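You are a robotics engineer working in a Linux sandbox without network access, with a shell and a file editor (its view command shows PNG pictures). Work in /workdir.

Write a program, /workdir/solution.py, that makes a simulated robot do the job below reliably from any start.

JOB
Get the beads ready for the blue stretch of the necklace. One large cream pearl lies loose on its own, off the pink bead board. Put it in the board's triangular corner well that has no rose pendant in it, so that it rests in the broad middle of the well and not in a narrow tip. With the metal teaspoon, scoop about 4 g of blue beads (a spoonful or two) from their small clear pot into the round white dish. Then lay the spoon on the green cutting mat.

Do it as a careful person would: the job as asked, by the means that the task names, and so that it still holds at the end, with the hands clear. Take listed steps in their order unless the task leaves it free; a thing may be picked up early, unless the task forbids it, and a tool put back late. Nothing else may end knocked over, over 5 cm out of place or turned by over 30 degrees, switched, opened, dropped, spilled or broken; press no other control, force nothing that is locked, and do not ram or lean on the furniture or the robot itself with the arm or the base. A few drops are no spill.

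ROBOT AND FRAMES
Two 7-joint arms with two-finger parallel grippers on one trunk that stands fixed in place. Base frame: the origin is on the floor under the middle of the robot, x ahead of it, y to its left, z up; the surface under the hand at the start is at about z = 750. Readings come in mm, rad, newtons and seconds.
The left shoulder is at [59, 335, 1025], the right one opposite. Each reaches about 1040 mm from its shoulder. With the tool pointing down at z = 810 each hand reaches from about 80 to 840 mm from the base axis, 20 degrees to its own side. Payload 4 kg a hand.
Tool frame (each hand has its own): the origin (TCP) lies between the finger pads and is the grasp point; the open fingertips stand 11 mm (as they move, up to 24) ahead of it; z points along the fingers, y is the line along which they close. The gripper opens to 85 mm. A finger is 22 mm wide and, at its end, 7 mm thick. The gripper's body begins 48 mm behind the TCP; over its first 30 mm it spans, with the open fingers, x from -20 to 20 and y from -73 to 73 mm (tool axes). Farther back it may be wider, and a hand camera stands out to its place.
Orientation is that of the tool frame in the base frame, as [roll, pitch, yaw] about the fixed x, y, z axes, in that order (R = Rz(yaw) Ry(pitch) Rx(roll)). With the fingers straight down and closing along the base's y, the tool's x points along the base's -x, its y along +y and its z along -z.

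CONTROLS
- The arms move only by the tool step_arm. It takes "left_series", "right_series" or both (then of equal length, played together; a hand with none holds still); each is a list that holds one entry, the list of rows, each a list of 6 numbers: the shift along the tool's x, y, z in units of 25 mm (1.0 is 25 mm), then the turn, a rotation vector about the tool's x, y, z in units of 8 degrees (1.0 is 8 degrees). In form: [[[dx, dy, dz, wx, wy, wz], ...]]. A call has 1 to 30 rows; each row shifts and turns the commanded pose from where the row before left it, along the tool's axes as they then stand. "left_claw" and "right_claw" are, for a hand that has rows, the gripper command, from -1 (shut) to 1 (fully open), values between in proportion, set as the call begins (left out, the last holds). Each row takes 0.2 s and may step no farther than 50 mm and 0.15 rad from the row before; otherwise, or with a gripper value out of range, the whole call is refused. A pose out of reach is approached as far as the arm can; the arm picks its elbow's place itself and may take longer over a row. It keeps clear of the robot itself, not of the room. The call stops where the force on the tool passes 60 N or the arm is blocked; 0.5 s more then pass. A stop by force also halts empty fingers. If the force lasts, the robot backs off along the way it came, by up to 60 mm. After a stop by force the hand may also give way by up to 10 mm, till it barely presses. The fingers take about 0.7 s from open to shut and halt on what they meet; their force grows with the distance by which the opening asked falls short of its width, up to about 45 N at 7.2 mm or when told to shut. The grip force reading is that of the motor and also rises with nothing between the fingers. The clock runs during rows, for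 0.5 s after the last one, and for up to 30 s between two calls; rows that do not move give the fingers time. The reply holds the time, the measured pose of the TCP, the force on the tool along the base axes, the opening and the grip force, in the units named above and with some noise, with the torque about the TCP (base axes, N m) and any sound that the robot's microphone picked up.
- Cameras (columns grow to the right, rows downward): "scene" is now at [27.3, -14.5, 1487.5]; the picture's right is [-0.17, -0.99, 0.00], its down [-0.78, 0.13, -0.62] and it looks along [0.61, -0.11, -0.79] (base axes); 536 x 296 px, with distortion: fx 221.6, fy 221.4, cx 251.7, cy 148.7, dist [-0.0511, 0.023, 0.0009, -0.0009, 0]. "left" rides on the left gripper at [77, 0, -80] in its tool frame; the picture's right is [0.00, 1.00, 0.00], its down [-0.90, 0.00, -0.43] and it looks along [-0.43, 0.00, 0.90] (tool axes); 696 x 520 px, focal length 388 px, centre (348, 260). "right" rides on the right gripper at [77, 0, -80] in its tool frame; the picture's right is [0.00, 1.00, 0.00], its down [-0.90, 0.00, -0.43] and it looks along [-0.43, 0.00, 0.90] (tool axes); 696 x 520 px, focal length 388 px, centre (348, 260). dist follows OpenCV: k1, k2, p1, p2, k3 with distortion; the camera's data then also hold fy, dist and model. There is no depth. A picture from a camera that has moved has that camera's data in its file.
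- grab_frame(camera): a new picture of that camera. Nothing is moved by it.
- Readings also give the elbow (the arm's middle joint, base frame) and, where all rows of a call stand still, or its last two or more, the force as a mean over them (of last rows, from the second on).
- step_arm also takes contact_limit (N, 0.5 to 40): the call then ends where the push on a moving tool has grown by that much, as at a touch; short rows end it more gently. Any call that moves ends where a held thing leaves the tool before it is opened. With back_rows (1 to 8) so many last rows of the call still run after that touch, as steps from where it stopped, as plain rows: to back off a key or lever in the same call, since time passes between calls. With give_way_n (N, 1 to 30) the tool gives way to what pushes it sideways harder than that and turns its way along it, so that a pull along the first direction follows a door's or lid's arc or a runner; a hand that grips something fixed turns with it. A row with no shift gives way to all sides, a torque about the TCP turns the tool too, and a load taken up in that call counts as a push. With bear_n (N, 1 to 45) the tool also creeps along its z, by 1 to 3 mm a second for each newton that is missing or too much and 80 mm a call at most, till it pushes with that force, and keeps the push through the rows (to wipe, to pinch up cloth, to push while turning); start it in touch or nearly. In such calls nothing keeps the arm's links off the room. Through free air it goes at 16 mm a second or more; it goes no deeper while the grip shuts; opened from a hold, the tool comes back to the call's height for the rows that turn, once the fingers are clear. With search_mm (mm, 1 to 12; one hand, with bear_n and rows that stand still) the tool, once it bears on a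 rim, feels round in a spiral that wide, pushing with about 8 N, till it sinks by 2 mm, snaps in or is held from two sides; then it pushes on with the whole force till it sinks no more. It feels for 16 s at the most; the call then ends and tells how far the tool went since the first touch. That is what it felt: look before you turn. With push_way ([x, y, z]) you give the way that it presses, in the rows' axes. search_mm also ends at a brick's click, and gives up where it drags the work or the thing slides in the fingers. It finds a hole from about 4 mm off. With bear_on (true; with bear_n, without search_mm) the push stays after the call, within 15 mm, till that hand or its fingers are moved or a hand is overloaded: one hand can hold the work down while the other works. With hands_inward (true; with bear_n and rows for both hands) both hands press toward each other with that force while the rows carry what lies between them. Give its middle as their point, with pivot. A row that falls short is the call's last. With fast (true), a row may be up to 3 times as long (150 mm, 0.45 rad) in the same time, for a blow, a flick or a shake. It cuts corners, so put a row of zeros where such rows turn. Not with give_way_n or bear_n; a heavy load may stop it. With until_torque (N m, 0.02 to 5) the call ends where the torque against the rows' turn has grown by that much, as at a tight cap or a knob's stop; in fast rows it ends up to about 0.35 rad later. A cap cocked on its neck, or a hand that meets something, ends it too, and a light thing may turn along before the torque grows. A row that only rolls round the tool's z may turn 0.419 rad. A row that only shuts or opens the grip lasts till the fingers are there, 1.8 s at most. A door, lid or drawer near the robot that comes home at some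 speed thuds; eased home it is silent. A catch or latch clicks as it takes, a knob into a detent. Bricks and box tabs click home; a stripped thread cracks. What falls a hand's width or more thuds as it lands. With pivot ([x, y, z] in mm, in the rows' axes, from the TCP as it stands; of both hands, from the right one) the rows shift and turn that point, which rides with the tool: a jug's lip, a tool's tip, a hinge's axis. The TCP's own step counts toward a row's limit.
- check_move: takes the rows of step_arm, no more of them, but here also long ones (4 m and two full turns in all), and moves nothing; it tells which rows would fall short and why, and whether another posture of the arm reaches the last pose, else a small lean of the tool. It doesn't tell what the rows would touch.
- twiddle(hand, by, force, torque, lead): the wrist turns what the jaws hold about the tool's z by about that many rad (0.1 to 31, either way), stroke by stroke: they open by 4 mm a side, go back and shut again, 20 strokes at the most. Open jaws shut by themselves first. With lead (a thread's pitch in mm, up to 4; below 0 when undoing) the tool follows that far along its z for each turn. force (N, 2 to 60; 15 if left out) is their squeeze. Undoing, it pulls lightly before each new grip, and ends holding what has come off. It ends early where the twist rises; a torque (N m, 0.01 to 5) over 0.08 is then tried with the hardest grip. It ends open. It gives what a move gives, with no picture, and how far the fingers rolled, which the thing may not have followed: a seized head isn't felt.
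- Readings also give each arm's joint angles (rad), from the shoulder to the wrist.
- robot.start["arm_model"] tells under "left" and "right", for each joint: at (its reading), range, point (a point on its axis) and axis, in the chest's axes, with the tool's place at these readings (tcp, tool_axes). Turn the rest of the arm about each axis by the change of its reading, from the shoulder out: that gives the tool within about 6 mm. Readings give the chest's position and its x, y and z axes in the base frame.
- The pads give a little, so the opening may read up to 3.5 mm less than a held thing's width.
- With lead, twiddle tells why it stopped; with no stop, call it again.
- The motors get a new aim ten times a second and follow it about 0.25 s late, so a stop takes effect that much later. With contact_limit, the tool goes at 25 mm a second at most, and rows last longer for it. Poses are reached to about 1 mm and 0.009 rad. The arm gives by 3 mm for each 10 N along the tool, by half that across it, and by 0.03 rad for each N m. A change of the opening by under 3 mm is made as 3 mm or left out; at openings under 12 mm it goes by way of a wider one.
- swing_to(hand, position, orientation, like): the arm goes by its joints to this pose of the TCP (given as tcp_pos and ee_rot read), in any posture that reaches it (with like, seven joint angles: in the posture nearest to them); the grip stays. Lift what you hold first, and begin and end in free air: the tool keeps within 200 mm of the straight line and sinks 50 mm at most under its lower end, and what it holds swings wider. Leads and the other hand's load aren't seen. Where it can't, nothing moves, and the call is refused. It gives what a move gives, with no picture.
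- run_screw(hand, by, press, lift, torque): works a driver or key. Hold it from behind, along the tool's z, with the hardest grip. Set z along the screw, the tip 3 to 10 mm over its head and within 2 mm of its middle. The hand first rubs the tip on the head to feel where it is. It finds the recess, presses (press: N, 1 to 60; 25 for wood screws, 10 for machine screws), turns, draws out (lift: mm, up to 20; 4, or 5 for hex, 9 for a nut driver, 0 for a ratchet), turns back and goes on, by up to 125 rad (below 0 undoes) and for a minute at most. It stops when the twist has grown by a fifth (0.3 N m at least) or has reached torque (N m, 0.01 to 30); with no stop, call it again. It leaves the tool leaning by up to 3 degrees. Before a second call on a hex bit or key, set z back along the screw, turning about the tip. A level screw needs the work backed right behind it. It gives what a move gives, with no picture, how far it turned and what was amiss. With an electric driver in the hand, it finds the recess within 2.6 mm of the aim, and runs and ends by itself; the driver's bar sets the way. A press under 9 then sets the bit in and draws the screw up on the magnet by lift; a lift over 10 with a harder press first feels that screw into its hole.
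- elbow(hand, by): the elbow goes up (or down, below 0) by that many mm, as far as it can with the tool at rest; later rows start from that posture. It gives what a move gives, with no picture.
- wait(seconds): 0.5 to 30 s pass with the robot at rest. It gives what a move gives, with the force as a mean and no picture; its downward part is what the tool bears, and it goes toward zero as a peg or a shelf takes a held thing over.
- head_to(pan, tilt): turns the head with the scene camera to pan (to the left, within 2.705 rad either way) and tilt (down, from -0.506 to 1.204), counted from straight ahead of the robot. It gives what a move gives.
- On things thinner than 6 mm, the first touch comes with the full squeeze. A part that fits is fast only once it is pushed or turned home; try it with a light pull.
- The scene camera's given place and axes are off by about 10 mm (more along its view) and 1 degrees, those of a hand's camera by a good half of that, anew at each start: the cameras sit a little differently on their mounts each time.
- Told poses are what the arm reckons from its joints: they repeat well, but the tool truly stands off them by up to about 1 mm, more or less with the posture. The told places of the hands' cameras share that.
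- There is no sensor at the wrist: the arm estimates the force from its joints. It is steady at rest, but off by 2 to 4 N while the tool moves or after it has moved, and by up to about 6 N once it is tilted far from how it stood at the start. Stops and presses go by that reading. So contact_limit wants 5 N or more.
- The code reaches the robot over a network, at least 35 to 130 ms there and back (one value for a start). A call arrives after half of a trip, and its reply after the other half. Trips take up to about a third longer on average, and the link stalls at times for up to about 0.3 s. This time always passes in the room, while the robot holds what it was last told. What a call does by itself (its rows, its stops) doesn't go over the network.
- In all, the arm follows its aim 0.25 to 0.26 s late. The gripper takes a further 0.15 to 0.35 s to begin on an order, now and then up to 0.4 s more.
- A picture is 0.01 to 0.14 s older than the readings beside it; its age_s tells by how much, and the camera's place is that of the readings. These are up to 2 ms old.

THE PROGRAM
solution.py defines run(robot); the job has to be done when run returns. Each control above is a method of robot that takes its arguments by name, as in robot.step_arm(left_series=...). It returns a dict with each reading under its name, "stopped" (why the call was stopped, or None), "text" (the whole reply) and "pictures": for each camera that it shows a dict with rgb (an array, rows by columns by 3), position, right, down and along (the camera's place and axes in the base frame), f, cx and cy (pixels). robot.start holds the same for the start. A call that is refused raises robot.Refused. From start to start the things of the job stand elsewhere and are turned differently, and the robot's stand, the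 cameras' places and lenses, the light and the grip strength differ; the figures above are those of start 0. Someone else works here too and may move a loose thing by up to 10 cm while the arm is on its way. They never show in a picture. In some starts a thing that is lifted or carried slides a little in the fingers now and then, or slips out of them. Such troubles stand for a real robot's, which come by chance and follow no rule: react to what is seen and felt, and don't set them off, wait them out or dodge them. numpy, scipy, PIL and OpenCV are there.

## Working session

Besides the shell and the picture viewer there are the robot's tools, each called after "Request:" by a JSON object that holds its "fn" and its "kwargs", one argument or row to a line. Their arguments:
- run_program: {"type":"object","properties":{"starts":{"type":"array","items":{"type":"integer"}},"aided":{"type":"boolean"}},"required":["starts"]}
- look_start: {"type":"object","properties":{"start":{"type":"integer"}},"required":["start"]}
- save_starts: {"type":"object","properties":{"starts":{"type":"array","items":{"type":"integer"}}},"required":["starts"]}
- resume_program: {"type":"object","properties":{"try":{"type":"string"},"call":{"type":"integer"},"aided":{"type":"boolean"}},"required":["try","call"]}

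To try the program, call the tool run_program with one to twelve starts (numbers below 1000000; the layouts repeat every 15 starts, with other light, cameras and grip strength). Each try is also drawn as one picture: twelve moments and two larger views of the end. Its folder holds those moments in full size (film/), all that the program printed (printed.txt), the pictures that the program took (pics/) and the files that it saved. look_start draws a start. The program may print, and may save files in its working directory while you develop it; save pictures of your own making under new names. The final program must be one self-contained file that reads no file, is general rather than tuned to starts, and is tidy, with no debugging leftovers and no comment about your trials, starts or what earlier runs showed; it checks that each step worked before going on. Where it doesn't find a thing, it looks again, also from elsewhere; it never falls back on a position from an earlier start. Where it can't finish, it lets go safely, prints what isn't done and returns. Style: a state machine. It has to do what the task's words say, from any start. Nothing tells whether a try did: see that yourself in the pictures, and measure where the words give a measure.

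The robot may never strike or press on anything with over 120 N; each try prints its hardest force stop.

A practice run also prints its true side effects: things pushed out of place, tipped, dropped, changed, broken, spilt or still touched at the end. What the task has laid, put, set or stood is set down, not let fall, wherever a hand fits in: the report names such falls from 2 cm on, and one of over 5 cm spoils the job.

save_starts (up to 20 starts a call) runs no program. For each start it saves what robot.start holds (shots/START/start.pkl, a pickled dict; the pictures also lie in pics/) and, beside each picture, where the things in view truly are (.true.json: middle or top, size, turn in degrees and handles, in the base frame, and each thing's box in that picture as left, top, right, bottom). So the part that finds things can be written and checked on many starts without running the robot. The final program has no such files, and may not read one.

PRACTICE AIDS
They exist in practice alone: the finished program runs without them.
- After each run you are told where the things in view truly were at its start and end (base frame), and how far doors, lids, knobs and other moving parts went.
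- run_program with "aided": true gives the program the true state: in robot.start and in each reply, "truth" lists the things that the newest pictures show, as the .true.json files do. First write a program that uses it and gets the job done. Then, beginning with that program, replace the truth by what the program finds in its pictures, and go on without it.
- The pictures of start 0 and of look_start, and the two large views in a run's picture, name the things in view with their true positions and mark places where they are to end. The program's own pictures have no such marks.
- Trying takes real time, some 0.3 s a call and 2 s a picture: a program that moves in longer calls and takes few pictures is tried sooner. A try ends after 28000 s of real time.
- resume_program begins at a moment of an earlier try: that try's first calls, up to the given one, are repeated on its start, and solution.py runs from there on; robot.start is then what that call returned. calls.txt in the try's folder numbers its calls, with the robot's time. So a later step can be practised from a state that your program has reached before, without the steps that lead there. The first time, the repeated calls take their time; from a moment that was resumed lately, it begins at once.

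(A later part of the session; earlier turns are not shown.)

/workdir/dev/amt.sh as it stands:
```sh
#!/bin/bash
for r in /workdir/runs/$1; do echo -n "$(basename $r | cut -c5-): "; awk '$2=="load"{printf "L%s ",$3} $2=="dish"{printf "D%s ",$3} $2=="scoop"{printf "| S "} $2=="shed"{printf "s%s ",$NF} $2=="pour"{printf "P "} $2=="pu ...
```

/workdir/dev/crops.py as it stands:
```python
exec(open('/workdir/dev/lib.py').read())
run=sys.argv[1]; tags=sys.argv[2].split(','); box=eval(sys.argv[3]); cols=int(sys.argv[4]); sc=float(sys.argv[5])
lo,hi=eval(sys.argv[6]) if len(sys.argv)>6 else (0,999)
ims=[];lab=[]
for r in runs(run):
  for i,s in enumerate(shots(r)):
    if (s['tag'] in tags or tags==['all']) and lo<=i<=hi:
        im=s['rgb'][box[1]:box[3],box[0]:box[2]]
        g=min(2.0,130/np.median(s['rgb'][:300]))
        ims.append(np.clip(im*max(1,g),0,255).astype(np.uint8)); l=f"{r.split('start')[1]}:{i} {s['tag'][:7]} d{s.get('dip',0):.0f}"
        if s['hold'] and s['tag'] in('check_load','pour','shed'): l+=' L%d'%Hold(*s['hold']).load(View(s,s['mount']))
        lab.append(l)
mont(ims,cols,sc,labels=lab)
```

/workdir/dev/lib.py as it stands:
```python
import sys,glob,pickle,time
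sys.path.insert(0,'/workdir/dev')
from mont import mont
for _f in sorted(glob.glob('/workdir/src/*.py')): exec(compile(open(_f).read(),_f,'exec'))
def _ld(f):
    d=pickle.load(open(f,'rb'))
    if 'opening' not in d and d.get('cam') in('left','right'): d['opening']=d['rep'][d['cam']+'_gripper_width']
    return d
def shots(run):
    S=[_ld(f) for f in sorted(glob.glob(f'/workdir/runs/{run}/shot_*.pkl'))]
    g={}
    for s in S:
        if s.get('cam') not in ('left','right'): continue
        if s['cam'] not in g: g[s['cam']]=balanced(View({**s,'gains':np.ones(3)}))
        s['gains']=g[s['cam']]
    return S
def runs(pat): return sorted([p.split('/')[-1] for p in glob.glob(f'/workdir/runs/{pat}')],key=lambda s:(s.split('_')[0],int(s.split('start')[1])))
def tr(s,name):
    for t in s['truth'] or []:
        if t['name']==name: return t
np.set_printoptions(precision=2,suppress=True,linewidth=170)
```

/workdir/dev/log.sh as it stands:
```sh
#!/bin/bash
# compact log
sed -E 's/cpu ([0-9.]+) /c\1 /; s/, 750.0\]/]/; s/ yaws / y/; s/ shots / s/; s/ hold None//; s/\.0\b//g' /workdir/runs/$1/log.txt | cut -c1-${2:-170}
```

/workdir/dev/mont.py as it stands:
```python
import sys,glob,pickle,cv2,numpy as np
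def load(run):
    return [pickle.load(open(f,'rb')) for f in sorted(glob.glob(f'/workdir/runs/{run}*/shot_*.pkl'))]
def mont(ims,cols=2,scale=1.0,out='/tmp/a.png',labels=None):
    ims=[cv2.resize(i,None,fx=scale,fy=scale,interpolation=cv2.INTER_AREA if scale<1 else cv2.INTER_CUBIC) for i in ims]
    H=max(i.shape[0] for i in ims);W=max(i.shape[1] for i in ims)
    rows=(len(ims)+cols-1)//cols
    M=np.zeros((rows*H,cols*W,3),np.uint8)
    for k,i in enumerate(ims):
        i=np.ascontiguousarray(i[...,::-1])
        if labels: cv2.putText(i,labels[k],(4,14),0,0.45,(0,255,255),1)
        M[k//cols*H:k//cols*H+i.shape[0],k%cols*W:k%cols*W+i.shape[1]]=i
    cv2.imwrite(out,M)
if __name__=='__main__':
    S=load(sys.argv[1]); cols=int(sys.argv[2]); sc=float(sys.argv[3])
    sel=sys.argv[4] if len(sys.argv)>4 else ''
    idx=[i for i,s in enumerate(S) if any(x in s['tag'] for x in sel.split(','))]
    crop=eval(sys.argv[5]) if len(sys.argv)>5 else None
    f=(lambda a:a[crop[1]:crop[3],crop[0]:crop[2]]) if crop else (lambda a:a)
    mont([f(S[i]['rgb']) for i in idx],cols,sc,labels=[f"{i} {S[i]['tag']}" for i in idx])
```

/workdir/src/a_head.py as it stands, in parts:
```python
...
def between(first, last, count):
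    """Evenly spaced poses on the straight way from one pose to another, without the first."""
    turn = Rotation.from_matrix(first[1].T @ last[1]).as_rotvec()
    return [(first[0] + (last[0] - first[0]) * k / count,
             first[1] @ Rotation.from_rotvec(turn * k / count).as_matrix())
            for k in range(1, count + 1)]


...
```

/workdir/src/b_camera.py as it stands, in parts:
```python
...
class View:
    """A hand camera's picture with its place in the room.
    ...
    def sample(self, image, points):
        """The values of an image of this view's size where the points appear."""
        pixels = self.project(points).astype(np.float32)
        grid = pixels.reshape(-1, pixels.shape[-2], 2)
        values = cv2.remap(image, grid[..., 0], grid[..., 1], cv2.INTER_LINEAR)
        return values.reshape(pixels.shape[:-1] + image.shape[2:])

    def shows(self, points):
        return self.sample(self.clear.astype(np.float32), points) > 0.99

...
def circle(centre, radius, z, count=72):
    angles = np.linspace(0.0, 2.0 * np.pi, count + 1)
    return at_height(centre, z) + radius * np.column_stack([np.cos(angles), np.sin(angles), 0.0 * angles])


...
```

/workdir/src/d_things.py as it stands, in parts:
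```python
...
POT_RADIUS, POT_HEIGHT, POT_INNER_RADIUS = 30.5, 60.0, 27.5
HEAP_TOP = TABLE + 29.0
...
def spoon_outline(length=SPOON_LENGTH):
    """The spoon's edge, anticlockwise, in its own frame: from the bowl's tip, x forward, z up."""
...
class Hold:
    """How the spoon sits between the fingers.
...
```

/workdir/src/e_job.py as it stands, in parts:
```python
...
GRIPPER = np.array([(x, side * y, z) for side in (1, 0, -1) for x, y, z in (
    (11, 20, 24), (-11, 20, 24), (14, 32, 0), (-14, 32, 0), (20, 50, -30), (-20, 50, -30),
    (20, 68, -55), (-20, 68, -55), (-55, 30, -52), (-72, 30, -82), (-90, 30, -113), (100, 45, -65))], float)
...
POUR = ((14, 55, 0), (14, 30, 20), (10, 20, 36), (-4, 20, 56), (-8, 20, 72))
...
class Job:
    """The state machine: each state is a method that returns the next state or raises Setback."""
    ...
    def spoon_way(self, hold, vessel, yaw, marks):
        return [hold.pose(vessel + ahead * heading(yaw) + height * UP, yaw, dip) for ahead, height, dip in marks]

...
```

Request:
{"fn": "run_program", "kwargs": {
  "starts": [37,42,43,44,45,46,47,48,49,50],
  "aided": true
}}

```text
start 37: the program ran to its end; ended at 230 s after 143 calls; force stops 0; side effects: none; picture: runs/026_start37/film.png
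truly, at the start (base frame, mm): 8 mm cream pearl bead middle [550.0, -210.0, 754.0], turned -90.0 degrees; bead board corner well top [694.0, -142.0, 755.0], turned -90.0 degrees; teaspoon middle [430.0, 320.0, 757.0], turned -70.0 degrees; pot of blue beads middle [530.0, -11.0, 780.0], turned 13.0 degrees; sorting dish middle [381.0, 49.0, 766.0], turned 9.0 degrees; cutting mat middle [818.0, -50.0, 751.0], turned -90.0 degrees; rose pendant middle [680.0, 15.0, 769.0], turned -90.0 degrees; beading line spool middle [771.0, 166.0, 773.0], turned -90.0 degrees
truly, at the end (base frame, mm): 8 mm cream pearl bead middle [691.0, -145.0, 759.0], turned -92.0 degrees; bead board corner well top [695.0, -144.0, 755.0], turned -89.0 degrees; teaspoon middle [681.0, 145.0, 760.0], turned -45.0 degrees; pot of blue beads middle [530.0, -12.0, 780.0], turned 15.0 degrees; sorting dish middle [381.0, 49.0, 766.0], turned 9.0 degrees; cutting mat middle [818.0, -50.0, 751.0], turned -90.0 degrees
truly, parts that move: 4 mm silver ring lid turns from 0 (shut) to 105 (open) degrees: -0 at the start, -0 to -0 on the way, -0 at the end; 4 mm gold ring lid turns from 0 (shut) to 105 (open) degrees: -0 at the start, -0 to -0 on the way, -0 at the end; 5 mm silver ring lid turns from 0 (shut) to 105 (open) degrees: -0 at the start, -0 to -0 on the way, -0 at the end; 5 mm gold ring lid turns from 0 (shut) to 105 (open) degrees: -0 at the start, -0 to -0 on the way, -0 at the end; 6 mm silver ring lid turns from 0 (shut) to 105 (open) degrees: -0 at the start, -0 to -0 on the way, -0 at the end; 6 mm gold ring lid turns from 0 (shut) to 105 (open) degrees: -0 at the start, -0 to -0 on the way, -0 at the end; 7 mm silver ring lid turns from 0 (shut) to 105 (open) degrees: -0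 at the start, -0 to -0 on the way, -0 at the end
The job is done; the dish holds 18 beads, about 4.1 g.

start 42: the program ran to its end; ended at 319 s after 191 calls; force stops 0; side effects: none; picture: runs/026_start42/film.png
truly, at the start (base frame, mm): 8 mm cream pearl bead middle [550.0, -210.0, 754.0], turned -90.0 degrees; bead board corner well top [694.0, -142.0, 755.0], turned -90.0 degrees; teaspoon middle [458.0, 217.0, 757.0], turned 172.0 degrees; pot of blue beads middle [545.0, -22.0, 780.0], turned 163.0 degrees; sorting dish middle [517.0, 114.0, 766.0], turned 81.0 degrees; cutting mat middle [818.0, -50.0, 751.0], turned -90.0 degrees; beading line spool middle [771.0, 166.0, 773.0], turned -90.0 degrees; rose pendant middle [680.0, 15.0, 769.0], turned -90.0 degrees; microfibre cloth middle [708.0, 483.0, 753.0], its own corners [[603.0, 581.0, 754.0], [608.0, 384.0, 753.0], [806.0, 388.0, 753.0], [802.0, 585.0, 754.0]], 100% lying open; bangle stand middle [849.0, 268.0, 808.0], turned -90.0 degrees; cream pearl bead middle [724.0, 11.0, 766.0], turned -41.0 degrees; blue pearl bead middle [720.0, 8.0, 766.0], turned -87.0 degrees; 4 mm silver ring lid middle [819.0, 123.0, 767.0], turned to -0.0 degrees (shut 0.0, open 105.0); cream pearl bead middle [706.0, -10.0, 766.0], turned -89.0 degrees; cream pearl bead middle [703.0, -15.0, 766.0], turned -32.0 degrees; blue pearl bead middle [701.0, -20.0, 766.0], turned -75.0 degrees
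truly, at the end (base frame, mm): 8 mm cream pearl bead middle [694.0, -143.0, 759.0], turned -90.0 degrees; bead board corner well top [694.0, -143.0, 755.0], turned -90.0 degrees; teaspoon middle [681.0, 143.0, 760.0], turned -45.0 degrees; pot of blue beads middle [547.0, -19.0, 780.0], turned 162.0 degrees; sorting dish middle [517.0, 114.0, 766.0], turned 81.0 degrees; cutting mat middle [818.0, -50.0, 751.0], turned -90.0 degrees
truly, parts that move: 4 mm silver ring lid turns from 0 (shut) to 105 (open) degrees: -0 at the start, -0 to -0 on the way, -0 at the end; 4 mm gold ring lid turns from 0 (shut) to 105 (open) degrees: -0 at the start, -0 to -0 on the way, -0 at the end; 5 mm silver ring lid turns from 0 (shut) to 105 (open) degrees: -0 at the start, -0 to -0 on the way, -0 at the end; 5 mm gold ring lid turns from 0 (shut) to 105 (open) degrees: -0 at the start, -0 to -0 on the way, -0 at the end; 6 mm silver ring lid turns from 0 (shut) to 105 (open) degrees: -0 at the start, -0 to -0 on the way, -0 at the end; 6 mm gold ring lid turns from 0 (shut) to 105 (open) degrees: -0 at the start, -0 to -0 on the way, -0 at the end; 7 mm silver ring lid turns from 0 (shut) to 105 (open) degrees: -0 at the start, -0 to -0 on the way, -0 at the end; beading line end turns from 0 (shut) to 150 (open) degrees: 0 at the start, 0 to 0 on the way, 0 at the end
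The job is done; the dish holds 16 beads, about 3.7 g.

start 43: the program ran to its end; ended at 230 s after 144 calls; force stops 0; side effects: none; picture: runs/026_start43/film.png
truly, at the start (base frame, mm): 8 mm cream pearl bead middle [550.0, -210.0, 754.0], turned -90.0 degrees; bead board corner well top [694.0, -142.0, 755.0], turned -90.0 degrees; teaspoon middle [491.0, 348.0, 757.0], turned -10.0 degrees; pot of blue beads middle [534.0, -27.0, 780.0], turned -6.0 degrees; sorting dish middle [490.0, 90.0, 766.0], turned -90.0 degrees; cutting mat middle [818.0, -50.0, 751.0], turned -90.0 degrees; rose pendant middle [680.0, 15.0, 769.0], turned -90.0 degrees; beading line spool middle [771.0, 166.0, 773.0], turned -90.0 degrees; 4 mm silver ring lid middle [819.0, 123.0, 767.0], turned to -0.0 degrees (shut 0.0, open 105.0); 4 mm gold ring lid middle [819.0, 91.0, 767.0], turned to -0.0 degrees (shut 0.0, open 105.0); 5 mm silver ring lid middle [840.0, 124.0, 767.0], turned to -0.0 degrees (shut 0.0, open 105.0); 5 mm gold ring lid middle [840.0, 90.0, 767.0], turned to -0.0 degrees (shut 0.0, open 105.0); gold eye pin middle [766.0, -57.0, 756.0], turned -90.0 degrees; 6 mm silver ring lid middle [859.0, 124.0, 767.0], turned to -0.0 degrees (shut 0.0, open 105.0); 6 mm gold ring lid middle [860.0, 90.0, 767.0], turned to -0.0 degrees (shut 0.0, open 105.0); bangle stand middle [849.0, 268.0, 808.0], turned -90.0 degrees
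truly, at the end (base frame, mm): bead board corner well top [695.0, -143.0, 755.0], turned -90.0 degrees; teaspoon middle [663.0, 159.0, 760.0], turned 60.0 degrees; pot of blue beads middle [544.0, -28.0, 780.0], turned -6.0 degrees; sorting dish middle [490.0, 90.0, 766.0], turned -90.0 degrees; cutting mat middle [818.0, -50.0, 751.0], turned -90.0 degrees
truly, parts that move: 4 mm silver ring lid turns from 0 (shut) to 105 (open) degrees: -0 at the start, -0 to -0 on the way, -0 at the end; 4 mm gold ring lid turns from 0 (shut) to 105 (open) degrees: -0 at the start, -0 to -0 on the way, -0 at the end; 5 mm silver ring lid turns from 0 (shut) to 105 (open) degrees: -0 at the start, -0 to -0 on the way, -0 at the end; 5 mm gold ring lid turns from 0 (shut) to 105 (open) degrees: -0 at the start, -0 to -0 on the way, -0 at the end; 6 mm silver ring lid turns from 0 (shut) to 105 (open) degrees: -0 at the start, -0 to -0 on the way, -0 at the end; 6 mm gold ring lid turns from 0 (shut) to 105 (open) degrees: -0 at the start, -0 to -0 on the way, -0 at the end; 7 mm silver ring lid turns from 0 (shut) to 105 (open) degrees: -0 at the start, -0 to -0 on the way, -0 at the end; beading line end turns from 0 (shut) to 150 (open) degrees: 0 at the start, 0 to 0 on the way, 0 at the end
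pour: the right hand fell short of its aim
recover: the right hand fell short of its aim
The job is done; the dish holds 16 beads, about 3.7 g.

start 44: the program ran to its end; ended at 333 s after 214 calls; force stops 0; side effects: none; picture: runs/026_start44/film.png
truly, at the start (base frame, mm): 8 mm cream pearl bead middle [550.0, -160.0, 754.0], turned -90.0 degrees; bead board corner well top [694.0, -92.0, 755.0], turned -90.0 degrees; teaspoon middle [447.0, 290.0, 757.0], turned 168.0 degrees; pot of blue beads middle [437.0, -37.0, 780.0], turned 52.0 degrees; sorting dish middle [522.0, 120.0, 766.0], turned -168.0 degrees; cutting mat middle [818.0, 0.0, 751.0], turned -90.0 degrees; gold lobster clasp middle [721.0, -24.0, 766.0], turned -76.0 degrees; rose pendant middle [680.0, 65.0, 769.0], turned -90.0 degrees; gold eye pin middle [763.0, -12.0, 756.0], turned 84.0 degrees; gold head pin middle [772.0, -4.0, 756.0], turned -86.0 degrees; 8 mm purple pearl bead middle [800.0, -284.0, 758.0], turned -86.0 degrees; bead design board middle [816.0, -7.0, 759.0], turned -90.0 degrees; 8 mm purple pearl bead middle [804.0, -299.0, 758.0], turned -43.0 degrees; 8 mm purple pearl bead middle [806.0, -307.0, 758.0], turned -139.0 degrees; pliers middle [678.0, -438.0, 758.0], turned -20.0 degrees; 10 mm pink pearl bead middle [837.0, -253.0, 759.0], turned -88.0 degrees
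truly, at the end (base frame, mm): 8 mm cream pearl bead middle [692.0, -94.0, 759.0], turned -90.0 degrees; bead board corner well top [694.0, -94.0, 755.0], turned -89.0 degrees; teaspoon middle [680.0, 193.0, 760.0], turned -45.0 degrees; pot of blue beads middle [435.0, -37.0, 780.0], turned 49.0 degrees; sorting dish middle [522.0, 120.0, 766.0], turned -168.0 degrees; cutting mat middle [818.0, 0.0, 751.0], turned -90.0 degrees
truly, parts that move: 4 mm silver ring lid turns from 0 (shut) to 105 (open) degrees: -0 at the start, -0 to -0 on the way, -0 at the end; 4 mm gold ring lid turns from 0 (shut) to 105 (open) degrees: -0 at the start, -0 to -0 on the way, -0 at the end; 5 mm silver ring lid turns from 0 (shut) to 105 (open) degrees: -0 at the start, -0 to -0 on the way, -0 at the end; 5 mm gold ring lid turns from 0 (shut) to 105 (open) degrees: -0 at the start, -0 to -0 on the way, -0 at the end; 6 mm silver ring lid turns from 0 (shut) to 105 (open) degrees: -0 at the start, -0 to -0 on the way, -0 at the end; 6 mm gold ring lid turns from 0 (shut) to 105 (open) degrees: -0 at the start, -0 to -0 on the way, -0 at the end
take_spoon: stopped in row 5 (left hand): the held thing left the tool; the commanded pose is now the measured one
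take_spoon: the spoon is not where it was seen
take_spoon: stopped in row 6 (left hand): the held thing left the tool; the commanded pose is now the measured one
The job is done; the dish holds 19 beads, about 4.4 g.

start 45: the program ran to its end; ended at 224 s after 141 calls; force stops 0; side effects: none; picture: runs/026_start45/film.png
truly, at the start (base frame, mm): 8 mm cream pearl bead middle [600.0, -210.0, 754.0], turned -90.0 degrees; bead board corner well top [744.0, -142.0, 755.0], turned -90.0 degrees; teaspoon middle [517.0, 340.0, 757.0], turned 59.0 degrees; pot of blue beads middle [591.0, -285.0, 780.0], turned 110.0 degrees; sorting dish middle [424.0, 78.0, 766.0], turned -162.0 degrees; cutting mat middle [868.0, -50.0, 751.0], turned -90.0 degrees; rose pendant middle [730.0, 15.0, 769.0], turned -90.0 degrees; beading line spool middle [821.0, 166.0, 773.0], turned -90.0 degrees; 4 mm silver ring lid middle [869.0, 123.0, 767.0], turned to -0.0 degrees (shut 0.0, open 105.0); 4 mm gold ring lid middle [869.0, 91.0, 767.0], turned to -0.0 degrees (shut 0.0, open 105.0)
truly, at the end (base frame, mm): bead board corner well top [743.0, -141.0, 755.0], turned -90.0 degrees; teaspoon middle [730.0, 176.0, 760.0], turned 45.0 degrees; pot of blue beads middle [591.0, -284.0, 780.0], turned 106.0 degrees; sorting dish middle [424.0, 78.0, 766.0], turned -162.0 degrees; cutting mat middle [868.0, -50.0, 751.0], turned -90.0 degrees
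truly, parts that move: 4 mm silver ring lid turns from 0 (shut) to 105 (open) degrees: -0 at the start, -0 to -0 on the way, -0 at the end; 4 mm gold ring lid turns from 0 (shut) to 105 (open) degrees: -0 at the start, -0 to -0 on the way, -0 at the end; 5 mm silver ring lid turns from 0 (shut) to 105 (open) degrees: -0 at the start, -0 to -0 on the way, -0 at the end; 5 mm gold ring lid turns from 0 (shut) to 105 (open) degrees: -0 at the start, -0 to -0 on the way, -0 at the end; 6 mm silver ring lid turns from 0 (shut) to 105 (open) degrees: -0 at the start, -0 to -0 on the way, -0 at the end; 6 mm gold ring lid turns from 0 (shut) to 105 (open) degrees: -0 at the start, -0 to -0 on the way, -0 at the end; 7 mm silver ring lid turns from 0 (shut) to 105 (open) degrees: -0 at the start, -0 to -0 on the way, -0 at the end; bead organiser lid turns from 0 (shut) to 110 (open) degrees: -0 at the start, -0 to -0 on the way, -0 at the end
The job is done; the dish holds 17 beads, about 3.9 g.

start 46: the program ran to its end; ended at 481 s after 313 calls; force stops 0; side effects: none; picture: runs/026_start46/film.png
truly, at the start (base frame, mm): 8 mm cream pearl bead middle [600.0, -160.0, 754.0], turned -90.0 degrees; bead board corner well top [744.0, -92.0, 755.0], turned -90.0 degrees; teaspoon middle [519.0, 431.0, 757.0], turned 120.0 degrees; pot of blue beads middle [423.0, 91.0, 780.0], turned -178.0 degrees; sorting dish middle [564.0, 126.0, 766.0], turned -16.0 degrees; cutting mat middle [868.0, 0.0, 751.0], turned -90.0 degrees; gold lobster clasp middle [771.0, -24.0, 766.0], turned -76.0 degrees; rose pendant middle [730.0, 65.0, 769.0], turned -90.0 degrees; gold eye pin middle [813.0, -12.0, 756.0], turned 84.0 degrees; gold head pin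 middle [806.0, 5.0, 756.0], turned -102.0 degrees; gold eye pin middle [816.0, -7.0, 756.0], turned -90.0 degrees; gold head pin middle [822.0, -4.0, 756.0], turned -86.0 degrees; bead design board middle [866.0, -7.0, 759.0], turned -90.0 degrees; tray of white pearls middle [893.0, -25.0, 761.0], turned -99.0 degrees; pliers middle [728.0, -438.0, 758.0], turned -20.0 degrees; 8 mm purple pearl bead middle [856.0, -307.0, 758.0], turned -139.0 degrees
truly, at the end (base frame, mm): 8 mm cream pearl bead middle [743.0, -94.0, 759.0], turned -90.0 degrees; bead board corner well top [744.0, -93.0, 755.0], turned -89.0 degrees; teaspoon middle [731.0, 193.0, 760.0], turned -45.0 degrees; pot of blue beads middle [417.0, 77.0, 780.0], turned -179.0 degrees; sorting dish middle [564.0, 126.0, 766.0], turned -16.0 degrees; cutting mat middle [868.0, 0.0, 751.0], turned -90.0 degrees
truly, parts that move: 4 mm silver ring lid turns from 0 (shut) to 105 (open) degrees: -0 at the start, -0 to -0 on the way, -0 at the end; 4 mm gold ring lid turns from 0 (shut) to 105 (open) degrees: -0 at the start, -0 to -0 on the way, -0 at the end; 5 mm silver ring lid turns from 0 (shut) to 105 (open) degrees: -0 at the start, -0 to -0 on the way, -0 at the end; 5 mm gold ring lid turns from 0 (shut) to 105 (open) degrees: -0 at the start, -0 to -0 on the way, -0 at the end; 6 mm silver ring lid turns from 0 (shut) to 105 (open) degrees: -0 at the start, -0 to -0 on the way, -0 at the end; 6 mm gold ring lid turns from 0 (shut) to 105 (open) degrees: -0 at the start, -0 to -0 on the way, -0 at the end; 7 mm silver ring lid turns from 0 (shut) to 105 (open) degrees: -0 at the start, -0 to -0 on the way, -0 at the end
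aim_at_pot: stopped in row 6 (left hand): the held thing left the tool; the commanded pose is now the measured one
The job is done; the dish holds 15 beads, about 3.5 g.

start 47: the program ran to its end; ended at 176 s after 114 calls; force stops 0; side effects: none; picture: runs/026_start47/film.png
truly, at the start (base frame, mm): 8 mm cream pearl bead middle [500.0, -160.0, 754.0], turned -90.0 degrees; bead board corner well top [644.0, -92.0, 755.0], turned -90.0 degrees; teaspoon middle [481.0, 440.0, 757.0], turned 57.0 degrees; pot of blue beads middle [470.0, 74.0, 780.0], turned 87.0 degrees; sorting dish middle [345.0, 124.0, 766.0], turned -16.0 degrees; cutting mat middle [768.0, 0.0, 751.0], turned -90.0 degrees; blue pearl bead middle [645.0, -26.0, 766.0], turned -80.0 degrees; cream pearl bead middle [644.0, -20.0, 766.0], turned -1.0 degrees; cream pearl bead middle [644.0, 2.0, 766.0], turned -162.0 degrees; gold lobster clasp middle [671.0, -24.0, 766.0], turned -76.0 degrees; cream pearl bead middle [647.0, 19.0, 766.0], turned -74.0 degrees; rose pendant middle [630.0, 65.0, 769.0], turned -90.0 degrees; gold eye pin middle [713.0, -12.0, 756.0], turned 84.0 degrees; gold head pin middle [726.0, -8.0, 756.0], turned -91.0 degrees; 8 mm pink pearl bead middle [747.0, -235.0, 758.0], turned -122.0 degrees; bead design board middle [766.0, -7.0, 759.0], turned -90.0 degrees
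truly, at the end (base frame, mm): bead board corner well top [644.0, -93.0, 755.0], turned -90.0 degrees; teaspoon middle [647.0, 227.0, 760.0], turned 45.0 degrees; pot of blue beads middle [469.0, 74.0, 780.0], turned 88.0 degrees; sorting dish middle [345.0, 124.0, 766.0], turned -16.0 degrees; cutting mat middle [768.0, 0.0, 751.0], turned -90.0 degrees; gift box lid middle [600.0, 820.0, 758.0], turned -94.0 degrees; kitchen scale tare button middle [609.0, -846.0, 769.0], slid to -0.0 (shut 0.0, open 2.0); gift box middle [640.0, 700.0, 764.0], turned -84.0 degrees
truly, parts that move: 4 mm silver ring lid turns from 0 (shut) to 105 (open) degrees: -0 at the start, -0 to -0 on the way, -0 at the end; 4 mm gold ring lid turns from 0 (shut) to 105 (open) degrees: -0 at the start, -0 to -0 on the way, -0 at the end; 5 mm silver ring lid turns from 0 (shut) to 105 (open) degrees: -0 at the start, -0 to -0 on the way, -0 at the end; 5 mm gold ring lid turns from 0 (shut) to 105 (open) degrees: -0 at the start, -0 to -0 on the way, -0 at the end; 6 mm silver ring lid turns from 0 (shut) to 105 (open) degrees: -0 at the start, -0 to -0 on the way, -0 at the end; 6 mm gold ring lid turns from 0 (shut) to 105 (open) degrees: -0 at the start, -0 to -0 on the way, -0 at the end; 7 mm silver ring lid turns from 0 (shut) to 105 (open) degrees: -0 at the start, -0 to -0 on the way, -0 at the end; beading line end turns from 0 (shut) to 150 (open) degrees: 0 at the start, 0 to 0 on the way, 0 at the end
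The job is done; the dish holds 16 beads, about 3.7 g.

start 48: the program ran to its end; ended at 230 s after 151 calls; force stops 0; side effects: none; picture: runs/026_start48/film.png
truly, at the start (base frame, mm): 8 mm cream pearl bead middle [550.0, -260.0, 754.0], turned -90.0 degrees; bead board corner well top [694.0, -192.0, 755.0], turned -90.0 degrees; teaspoon middle [360.0, 374.0, 757.0], turned 113.0 degrees; pot of blue beads middle [415.0, -191.0, 780.0], turned -102.0 degrees; sorting dish middle [509.0, -13.0, 766.0], turned 46.0 degrees; cutting mat middle [818.0, -100.0, 751.0], turned -90.0 degrees; beading line spool middle [771.0, 116.0, 773.0], turned -90.0 degrees; rose pendant middle [680.0, -35.0, 769.0], turned -90.0 degrees; cream pearl bead middle [697.0, -81.0, 766.0], turned -74.0 degrees; gold lobster clasp middle [721.0, -124.0, 766.0], turned -76.0 degrees; cream pearl bead middle [706.0, -60.0, 766.0], turned -89.0 degrees; microfibre cloth middle [708.0, 433.0, 753.0], its own corners [[603.0, 531.0, 754.0], [607.0, 334.0, 753.0], [806.0, 338.0, 753.0], [802.0, 535.0, 754.0]], 100% lying open; 4 mm silver ring lid middle [819.0, 73.0, 767.0], turned to -0.0 degrees (shut 0.0, open 105.0); bangle stand middle [849.0, 218.0, 808.0], turned -90.0 degrees; 4 mm gold ring lid middle [819.0, 41.0, 767.0], turned to -0.0 degrees (shut 0.0, open 105.0); 5 mm silver ring lid middle [840.0, 74.0, 767.0], turned to -0.0 degrees (shut 0.0, open 105.0)
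truly, at the end (base frame, mm): bead board corner well top [694.0, -193.0, 755.0], turned -89.0 degrees; teaspoon middle [696.0, -308.0, 760.0], turned 30.0 degrees; pot of blue beads middle [416.0, -193.0, 780.0], turned -98.0 degrees; sorting dish middle [509.0, -13.0, 766.0], turned 46.0 degrees; cutting mat middle [818.0, -100.0, 751.0], turned -90.0 degrees
truly, parts that move: 4 mm silver ring lid turns from 0 (shut) to 105 (open) degrees: -0 at the start, -0 to -0 on the way, -0 at the end; 4 mm gold ring lid turns from 0 (shut) to 105 (open) degrees: -0 at the start, -0 to -0 on the way, -0 at the end; 5 mm silver ring lid turns from 0 (shut) to 105 (open) degrees: -0 at the start, -0 to -0 on the way, -0 at the end; 5 mm gold ring lid turns from 0 (shut) to 105 (open) degrees: -0 at the start, -0 to -0 on the way, -0 at the end; 6 mm silver ring lid turns from 0 (shut) to 105 (open) degrees: -0 at the start, -0 to -0 on the way, -0 at the end; 6 mm gold ring lid turns from 0 (shut) to 105 (open) degrees: -0 at the start, -0 to -0 on the way, -0 at the end; bead organiser lid turns from 0 (shut) to 110 (open) degrees: -0 at the start, -0 to -0 on the way, -0 at the end
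The job is done; the dish holds 17 beads, about 3.9 g.

start 49: the program ran to its end; ended at 274 s after 162 calls; force stops 0; side effects: none; picture: runs/026_start49/film.png
truly, at the start (base frame, mm): 8 mm cream pearl bead middle [600.0, -210.0, 754.0], turned -90.0 degrees; bead board corner well top [744.0, -142.0, 755.0], turned -90.0 degrees; teaspoon middle [497.0, 356.0, 757.0], turned -52.0 degrees; pot of blue beads middle [531.0, -141.0, 780.0], turned -44.0 degrees; sorting dish middle [418.0, 71.0, 766.0], turned 177.0 degrees; cutting mat middle [868.0, -50.0, 751.0], turned -90.0 degrees; rose pendant middle [730.0, 16.0, 769.0], turned -90.0 degrees; beading line spool middle [821.0, 166.0, 773.0], turned -90.0 degrees; 4 mm silver ring lid middle [869.0, 123.0, 767.0], turned to -0.0 degrees (shut 0.0, open 105.0); 4 mm gold ring lid middle [869.0, 91.0, 767.0], turned to -0.0 degrees (shut 0.0, open 105.0); 5 mm silver ring lid middle [889.0, 124.0, 767.0], turned to -0.0 degrees (shut 0.0, open 105.0); gold eye pin middle [816.0, -56.0, 756.0], turned -90.0 degrees; 5 mm gold ring lid middle [890.0, 90.0, 767.0], turned to -0.0 degrees (shut 0.0, open 105.0); 6 mm silver ring lid middle [909.0, 124.0, 767.0], turned to -0.0 degrees (shut 0.0, open 105.0)
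truly, at the end (base frame, mm): bead board corner well top [741.0, -141.0, 755.0], turned -90.0 degrees; teaspoon middle [731.0, 145.0, 760.0], turned -45.0 degrees; pot of blue beads middle [532.0, -142.0, 780.0], turned -48.0 degrees; sorting dish middle [418.0, 71.0, 766.0], turned 177.0 degrees; cutting mat middle [868.0, -50.0, 751.0], turned -90.0 degrees
truly, parts that move: 4 mm silver ring lid turns from 0 (shut) to 105 (open) degrees: -0 at the start, -0 to -0 on the way, -0 at the end; 4 mm gold ring lid turns from 0 (shut) to 105 (open) degrees: -0 at the start, -0 to -0 on the way, -0 at the end; 5 mm silver ring lid turns from 0 (shut) to 105 (open) degrees: -0 at the start, -0 to -0 on the way, -0 at the end; 5 mm gold ring lid turns from 0 (shut) to 105 (open) degrees: -0 at the start, -0 to -0 on the way, -0 at the end; 6 mm silver ring lid turns from 0 (shut) to 105 (open) degrees: -0 at the start, -0 to -0 on the way, -0 at the end; 6 mm gold ring lid turns from 0 (shut) to 105 (open) degrees: -0 at the start, -0 to -0 on the way, -0 at the end; 7 mm silver ring lid turns from 0 (shut) to 105 (open) degrees: -0 at the start, -0 to -0 on the way, -0 at the end; beading line end turns from 0 (shut) to 150 (open) degrees: 0 at the start, 0 to 0 on the way, 0 at the end
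The job is done; the dish holds 17 beads, about 3.9 g.

start 50: the program ran to its end; ended at 270 s after 179 calls; force stops 0; side effects: none; picture: runs/026_start50/film.png
truly, at the start (base frame, mm): 8 mm cream pearl bead middle [550.0, -210.0, 754.0], turned -90.0 degrees; bead board corner well top [694.0, -142.0, 755.0], turned -90.0 degrees; teaspoon middle [406.0, 266.0, 757.0], turned -143.0 degrees; pot of blue beads middle [392.0, -174.0, 780.0], turned -34.0 degrees; sorting dish middle [398.0, -21.0, 766.0], turned -89.0 degrees; cutting mat middle [818.0, -50.0, 751.0], turned -90.0 degrees; rose pendant middle [680.0, 16.0, 769.0], turned -90.0 degrees; beading line spool middle [771.0, 166.0, 773.0], turned -90.0 degrees; 4 mm silver ring lid middle [819.0, 123.0, 767.0], turned to -0.0 degrees (shut 0.0, open 105.0); 4 mm gold ring lid middle [819.0, 91.0, 767.0], turned to -0.0 degrees (shut 0.0, open 105.0); pliers middle [678.0, -487.0, 758.0], turned -20.0 degrees; 5 mm silver ring lid middle [839.0, 124.0, 767.0], turned to -0.0 degrees (shut 0.0, open 105.0); 5 mm gold ring lid middle [840.0, 90.0, 767.0], turned to -0.0 degrees (shut 0.0, open 105.0); 6 mm silver ring lid middle [859.0, 124.0, 767.0], turned to -0.0 degrees (shut 0.0, open 105.0); 6 mm gold ring lid middle [860.0, 90.0, 767.0], turned to -0.0 degrees (shut 0.0, open 105.0); bead design board middle [816.0, -57.0, 759.0], turned -90.0 degrees
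truly, at the end (base frame, mm): 8 mm cream pearl bead middle [693.0, -143.0, 759.0], turned -89.0 degrees; bead board corner well top [695.0, -143.0, 755.0], turned -90.0 degrees; teaspoon middle [682.0, 144.0, 760.0], turned -45.0 degrees; pot of blue beads middle [391.0, -176.0, 780.0], turned -33.0 degrees; sorting dish middle [398.0, -21.0, 766.0], turned -89.0 degrees; cutting mat middle [818.0, -50.0, 751.0], turned -90.0 degrees
truly, parts that move: 4 mm silver ring lid turns from 0 (shut) to 105 (open) degrees: -0 at the start, -0 to -0 on the way, -0 at the end; 4 mm gold ring lid turns from 0 (shut) to 105 (open) degrees: -0 at the start, -0 to -0 on the way, -0 at the end; 5 mm silver ring lid turns from 0 (shut) to 105 (open) degrees: -0 at the start, -0 to -0 on the way, -0 at the end; 5 mm gold ring lid turns from 0 (shut) to 105 (open) degrees: -0 at the start, -0 to -0 on the way, -0 at the end; 6 mm silver ring lid turns from 0 (shut) to 105 (open) degrees: -0 at the start, -0 to -0 on the way, -0 at the end; 6 mm gold ring lid turns from 0 (shut) to 105 (open) degrees: -0 at the start, -0 to -0 on the way, -0 at the end; bead organiser lid turns from 0 (shut) to 110 (open) degrees: -0 at the start, -0 to -0 on the way, -0 at the end; 7 mm silver ring lid turns from 0 (shut) to 105 (open) degrees: -0 at the start, -0 to -0 on the way, -0 at the end
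aim_at_pot: stopped in row 9 (left hand): the held thing left the tool; the commanded pose is now the measured one
take_spoon: stopped in row 5 (left hand): the held thing left the tool; the commanded pose is now the measured one
The job is done; the dish holds 18 beads, about 4.1 g.
```

```bash
cd /workdir; dev/amt.sh '026*' 330; dev/log.sh 026_start43 140 | sed -n 8,24p; python3 - <<'EOF'
exec(open('/workdir/dev/lib.py').read())
for r in runs('026*'):
  L=open(f'runs/{r}/log.txt').read().split('\n')
  T=[float(l.split()[0]) for l in L if 'left the tool' in l]
  if not T: continue
  S=shots(r)
  for t0 in T:
    b=[s for s in S if s['time']<t0 and tr(s,'teaspoon')][-1]; a=[s for s in S if s['time']>t0 and tr(s,'teaspoon')][0]
    tb,ta=tr(b,'teaspoon'),tr(a,'teaspoon')
    print(r,t0,b['tag'],b['time'],tb['centre'],tb['yaw'],'->',ta['centre'],ta['yaw'],ta.get('tilt'))
EOF
```

```text
start37: T | S L15 L0 P D13 D14 | S L10 s41.666666666666664 L4 L0 P D18 D18  end 230.0
start42: SH sw T | S L10 ~7.1 L0 P D11 D11 PB T L0 | S L10 s37.5 L6 ~7.1 L0 P D16 D16  end 318.7
start43: SH T | S L13 ~8.0 ! P ! L1 L0 P D16 ~7.7 D16  end 230.4
start44: SH ~0.0 ! T ! T ~0.0 ! T T | S L16 ~7.3 L0 P D14 D15 ~6.6 | S | S L12 s43.0 L4 L0 P D18 D19  end 332.6
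start45: T | S L12 L0 P D14 D14 | S L10 s41.666666666666664 L3 L0 P D17 D17  end 224.2
start46: sw sw T ~7.1 | S L10 L0 P D8 D8 ~6.8 ~6.0 | S L3 L0 P ~5.6 D8 D8 PB T L0 | S L15 ~7.1 s36.0 L4 L0 P D12 D12 ~6.8 | S | S | S PB T L0 ~0.0 ! T L0 | S ~6.8 | S | S | S L13 s39.0 L7 s41.5 L4 L0 P D14 D15  end 481.3
start47: T | S L15 L0 P D16 D16  end 176.4
start48: ~10.8 T ~7.2 | S | S L10 L0 P D11 D11 | S L12 s37.5 L10 s40.0 L7 ~6.8 ~6.4 L0 P D17 D16  end 230.2
start49: T | S L13 L0 P D14 D15 | S L13 s43.0 L6 s45.5 L0 | S L13 s43.0 L2 L0 P D16 D17  end 274.4
start50: T ~0.0 ! ~0.0 ! T ~7.6 T | S L15 ~7.2 L0 P D11 D11 | S L7 L0 P D18 D18  end 270.0
 134.9 plan_spoon right c0.7 s18 pot [537, -30.4] w 85.2 beads 0 y[0, 0] dip 0
 160.3 take_spoon right c0.8 s21 pot [537, -30.4] hold [98, 0, 0, 0] w 7.7 beads 0 y[0, 0] dip 0
 164.3 aim_at_pot right c0.5 s22 pot [533.8, -27] hold [96.5, -2, 0.1, 0] w 7.7 beads 0 y[90, 90] dip 0
 177.5 scoop right c0 s23 pot [533.8, -27] hold [96.5, -2, 0.1, 0] w 7.7 beads 0 y[90, 90] dip 0
 177.5    load 13
 177.5 check_load right c0.2 s24 pot [533.8, -27] hold [95.9, -4.7, 0.1, 0] w 7.7 beads 0 y[90, 90] dip 0
 186.3 slide 7.7 8
 189.5 SETBACK the right hand fell short of its aim
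 189.5 pour right c0.1 s25 pot [533.8, -27] hold [95.9, -4.7, 0.1, 0] w 8 beads 0 y[90, 105] dip 0
 190.7 SETBACK the right hand fell short of its aim
 190.7 recover right c0 s25 pot [533.8, -27] hold [95.9, -4.7, 0.1, 0] w 8 beads 0 y[90, 105] dip 0
 191.9 recover right c0 s25 pot [533.8, -27] hold [95.9, -4.7, 0.1, 0] w 8 beads 0 y[90, 105] dip 0
 191.9    load 1
 191.9 check_load right c0.2 s26 pot [533.8, -27] hold [100.4, -4.7, 0.1, 0] w 8 beads 0 y[90, 105] dip 0
 204.9    load 0
 204.9 pour right c0.2 s28 pot [533.8, -27] hold [100.4, -4.7, 0.1, 0] w 8 beads 0 y[90, 105] dip 0
 207.4    dish 16
026_start44 155.2 take_spoon 139.5 [448.0, 290.0, 757.0] -151.0 -> [453.0, 290.0, 757.0] -150.0 0
026_start44 196.9 take_spoon 180.7 [450.0, 340.0, 757.0] -159.0 -> [461.0, 346.0, 757.0] -157.0 18
026_start46 355.1 check_load 352.6 [518.0, 432.0, 828.0] 120.0 -> [489.0, 351.0, 757.0] 112.0 18
026_start50 123.4 take_spoon 120.5 [405.0, 266.0, 828.0] -143.0 -> [445.0, 92.0, 757.0] -138.0 0
026_start50 150.6 take_spoon 135.5 [445.0, 92.0, 757.0] -138.0 -> [448.0, 92.0, 757.0] -137.0 13
```

```bash
cd /workdir && python3 - <<'EOF'
exec(open('/workdir/dev/lib.py').read())
j=Job.__new__(Job); j.pot=np.array([533.8,-27,750.]); j.dish=None; dish=np.array([490,90,750.])
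for name,marks in (('old',POUR+((0,34,35),(12,50,-6),(30,72,0))),('new',((14,76,0),(14,44,20),(10,21,36),(-4,20,56),(-8,20,72),(0,34,35),(30,76,0)))):
  for hold in (Hold(),Hold(82,8),Hold(96,-8)):
    W=j.spoon_way(hold,dish,105.,marks); o=[]
    for a,b in zip(W,W[1:]):
        P=np.concatenate([p+np.concatenate([GRIPPER,hold.tip+spoon_outline()@hold.axes.T])@f.T for p,f in [a]+between(a,b,6)])
        near=np.linalg.norm(P[:,:2]-j.pot[:2],axis=1)<POT_RADIUS+15
        o.append(round(P[near,2].min()-810) if near.any() else None)
    print(name,hold.parameters[:2],'height over the rim',o)
EOF
dev/log.sh 026_start46 150 | awk '$1>185' | grep -v "dish\|recover" | cut -c1-125 | sed 's/ left//; s/ c[0-9.]* / /' | head -70
```

```text
old (98.0, 0.0) height over the rim [-13, -4, 23, 63, 24, -32, -32]
old (82, 8) height over the rim [-12, 3, 23, 63, 30, -32, -32]
old (96, -8) height over the rim [-13, -4, 23, 63, 23, -32, -32]
new (98.0, 0.0) height over the rim [8, 10, 24, 63, 24, 9]
new (82, 8) height over the rim [9, 17, 24, 63, 30, 9]
new (96, -8) height over the rim [8, 10, 24, 63, 23, 9]
 186.5 aim_at_pot s28 pot [424.3, 88.5] hold [88.7, -8.5, 0, 0] w 7.1 beads 8 y[60, 60] dip 0
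 188.9 slide 7.1 6.8
 190.6 slide 6.8 6
 200.3 scoop s29 pot [424.3, 88.5] hold [88.7, -8.5, 0, 0] w 6 beads 8 y[60, 60] dip 0
 200.3    load 3
 200.3 check_load s30 pot [424.3, 88.5] hold [72.2, -8.5, 0, 0] w 6 beads 8 y[60, 60] dip 0
 214.4    load 0
 214.4 pour s32 pot [424.3, 88.5] hold [72.2, -8.5, 0, 0] w 6 beads 8 y[60, 60] dip 0
 214.4 slide 6 5.6
 218.9 weigh s34 pot [424.3, 88.5] hold [72.2, -8.5, 0, 0] w 5.6 beads 8 y[60, 60] dip 0
 218.9 aim_at_pot s34 pot [424.3, 88.5] hold [72.2, -8.5, 0, 0] w 5.6 beads 8 y[60, 60] dip 0
 231.8 put_back s35 pot [424.3, 88.5] w 21.9 beads 8 y[60, 60] dip 0
 231.8 plan_spoon s35 pot [424.3, 88.5] w 21.9 beads 8 y[60, 60] dip 0
 252.9 take_spoon s38 pot [424.3, 88.5] hold [98, 0, 0, 0] w 7.7 beads 8 y[60, 60] dip 0
 252.9    load 0
 252.9 check_load s39 pot [424.3, 88.5] hold [96.1, -2.1, -0.2, -0] w 7.7 beads 8 y[60, 60] dip 0
 256.9 aim_at_pot s40 pot [418, 81] hold [93.5, -0.5, -0.1, -0] w 7.7 beads 8 y[75, 75] dip 0
 270.3 scoop s41 pot [418, 81] hold [93.5, -0.5, -0.1, -0] w 7.7 beads 8 y[75, 75] dip 0
 270.3    load 15
 270.3 check_load s42 pot [418, 81] hold [93.1, -4.5, 0.1, 0] w 7.7 beads 8 y[75, 75] dip 0
 271.9 slide 7.7 7.1
 279.3 shed s42 pot [418, 81] hold [93.1, -4.5, 0.1, 0] w 7.1 beads 8 y[75, 75] dip 36
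 279.3    load 4
 279.3 check_load s43 pot [418, 81] hold [89.4, -3.9, 0.1, 0] w 7.1 beads 8 y[75, 75] dip 36
 293.7    load 0
 293.7 pour s45 pot [418, 81] hold [89.4, -3.9, 0.1, 0] w 7.1 beads 8 y[75, 75] dip 36
 298.2 weigh s47 pot [418, 81] hold [89.4, -3.9, 0.1, 0] w 7.1 beads 12 y[75, 75] dip 36
 298.2 slide 7.1 6.8
 301 aim_at_pot s48 pot [418.3, 78.7] hold [84, 2.1, -0.1, 0] w 6.8 beads 12 y[60, 60] dip 36
 304.3 scoop s49 pot [418.3, 78.7] hold [84, 2.1, -0.1, 0] w 6.8 beads 12 y[60, 60] dip 36
 306.9 aim_at_pot s50 pot [418.8, 78.4] hold [83.9, 2.1, -0.1, 0] w 6.8 beads 12 y[60, 60] dip 36
 310.4 scoop s51 pot [418.8, 78.4] hold [83.9, 2.1, -0.1, 0] w 6.8 beads 12 y[60, 60] dip 36
 313 aim_at_pot s52 pot [418.5, 78.5] hold [80.3, 2.6, -0, 0] w 6.8 beads 12 y[60, 60] dip 36
 316.4 scoop s53 pot [418.5, 78.5] hold [80.3, 2.6, -0, 0] w 6.8 beads 12 y[60, 60] dip 36
 318.9 aim_at_pot s54 pot [418.6, 78] hold [79.6, 1.6, -0.1, 0] w 6.8 beads 12 y[60, 60] dip 36
 331.5 put_back s55 pot [418.6, 78] w 22.8 beads 12 y[60, 60] dip 36
 331.5 plan_spoon s55 pot [418.6, 78] w 22.8 beads 12 y[60, 60] dip 36
 352.6 take_spoon s58 pot [418.6, 78] hold [98, 0, 0, 0] w 7.7 beads 12 y[60, 60] dip 36
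 352.6    load 0
 352.6 check_load s59 pot [418.6, 78] hold [97.3, -2.5, -0.4, 0] w 7.7 beads 12 y[60, 60] dip 36
 352.6 slide 7.7 0
 355.1 SETBACK stopped in row 6 (left hand): the held thing the tool; the commanded pose is now the measured one
 355.1 aim_at_pot s59 pot [418.6, 78] hold [97.3, -2.5, -0.4, 0] w 0 beads 12 y[60, 60] dip 36
 361.7 plan_spoon s60 pot [418.6, 78] w 84.8 beads 12 y[60, 60] dip 36
 386.5 take_spoon s63 pot [418.6, 78] hold [98, 0, 0, 0] w 7.7 beads 12 y[60, 60] dip 36
 386.5    load 0
 386.5 check_load s64 pot [418.6, 78] hold [97.5, -1.4, 1.2, 0] w 7.7 beads 12 y[60, 60] dip 36
 390.4 aim_at_pot s65 pot [418.7, 78.1] hold [96.3, -2.5, 1, 0] w 7.7 beads 12 y[60, 60] dip 36
 393.9 scoop s66 pot [418.7, 78.1] hold [96.3, -2.5, 1, 0] w 7.7 beads 12 y[60, 60] dip 36
 393.9 slide 7.7 6.8
 396.5 aim_at_pot s67 pot [418.7, 78.3] hold [83.8, 4.7, -0.1, 0] w 6.8 beads 12 y[60, 60] dip 36
 399.8 scoop s68 pot [418.7, 78.3] hold [83.8, 4.7, -0.1, 0] w 6.8 beads 12 y[60, 60] dip 36
 402.4 aim_at_pot s69 pot [418.7, 78.8] hold [82, 5.2, -0.1, 0] w 6.8 beads 12 y[60, 60] dip 36
 405.9 scoop s70 pot [418.7, 78.8] hold [82, 5.2, -0.1, 0] w 6.8 beads 12 y[60, 60] dip 36
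 408.4 aim_at_pot s71 pot [418.9, 77.9] hold [81.4, 4.6, -0.1, 0] w 6.8 beads 12 y[60, 60] dip 36
 422 scoop s72 pot [418.9, 77.9] hold [81.4, 4.6, -0.1, 0] w 6.8 beads 12 y[60, 60] dip 0
 422    load 13
 422 check_load s73 pot [418.9, 77.9] hold [81.3, -2.1, -0.1, 0] w 6.8 beads 12 y[60, 60] dip 0
 431.5 shed s73 pot [418.9, 77.9] hold [81.3, -2.1, -0.1, 0] w 6.8 beads 12 y[60, 60] dip 39
 431.5    load 7
 431.5 check_load s74 pot [418.9, 77.9] hold [81.4, -1.7, 0.1, 0] w 6.8 beads 12 y[60, 60] dip 39
 441 shed s74 pot [418.9, 77.9] hold [81.4, -1.7, 0.1, 0] w 6.8 beads 12 y[60, 60] dip 41.5
 441    load 4
 441 check_load s75 pot [418.9, 77.9] hold [81.7, -0.9, -0.1, 0] w 6.8 beads 12 y[60, 60] dip 41.5
 454.8    load 0
 454.8 pour s77 pot [418.9, 77.9] hold [81.7, -0.9, -0.1, 0] w 6.8 beads 12 y[60, 60] dip 41.5
 459.3 weigh s79 pot [418.9, 77.9] hold [81.7, -0.9, -0.1, 0] w 6.8 beads 15 y[60, 60] dip 41.5
 473.1 lay_spoon s80 pot [418.9, 77.9] w 22.8 beads 15 y[60, 60] dip 41.5
 475.7 check_spoon s81 pot [418.9, 77.9] w 84.8 beads 15 y[60, 60] dip 41.5
 481.3 finish s81 pot [418.9, 77.9] w 84.8 beads 15 y[60, 60] dip 41.5
```

```bash
cd /workdir && python3 - <<'EOF'
exec(open('/workdir/dev/lib.py').read())
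o=[]
for r in runs('02[456]*'):
  for i,s in enumerate(shots(r)):
    if s['tag']!='scoop': continue
    v=View(s,s['mount']); pot=s['state']['pot']
    P=circle(pot,0.7*POT_INNER_RADIUS,HEAP_TOP-5,24); seen=v.shows(P)
    o.append((round(float(np.mean(v.sample(v.blue,P)[seen]>0.3)),2),r[9:],i,round(s['hold'][0]),round(s['hold'][1])))
print(len(o),sorted(o)[:14])
EOF
python3 dev/crops.py 026_start46 scoop 230,0,470,260 8 0.7
```

```text
71 [(0.68, '46', 48, 84, 2), (0.68, '46', 50, 84, 2), (0.68, '46', 52, 80, 3), (0.68, '46', 65, 96, -2), (0.68, '46', 67, 84, 5), (0.68, '46', 69, 82, 5), (0.72, '32', 37, 80, 2), (0.72, '46', 40, 93, 0), (0.72, '46', 71, 81, 5), (0.75, '46', 28, 89, -9), (0.76, '26', 29, 93, 0), (0.76, '32', 28, 90, 0), (0.76, '47', 21, 96, -2), (0.8, '44', 39, 83, 3)]
```

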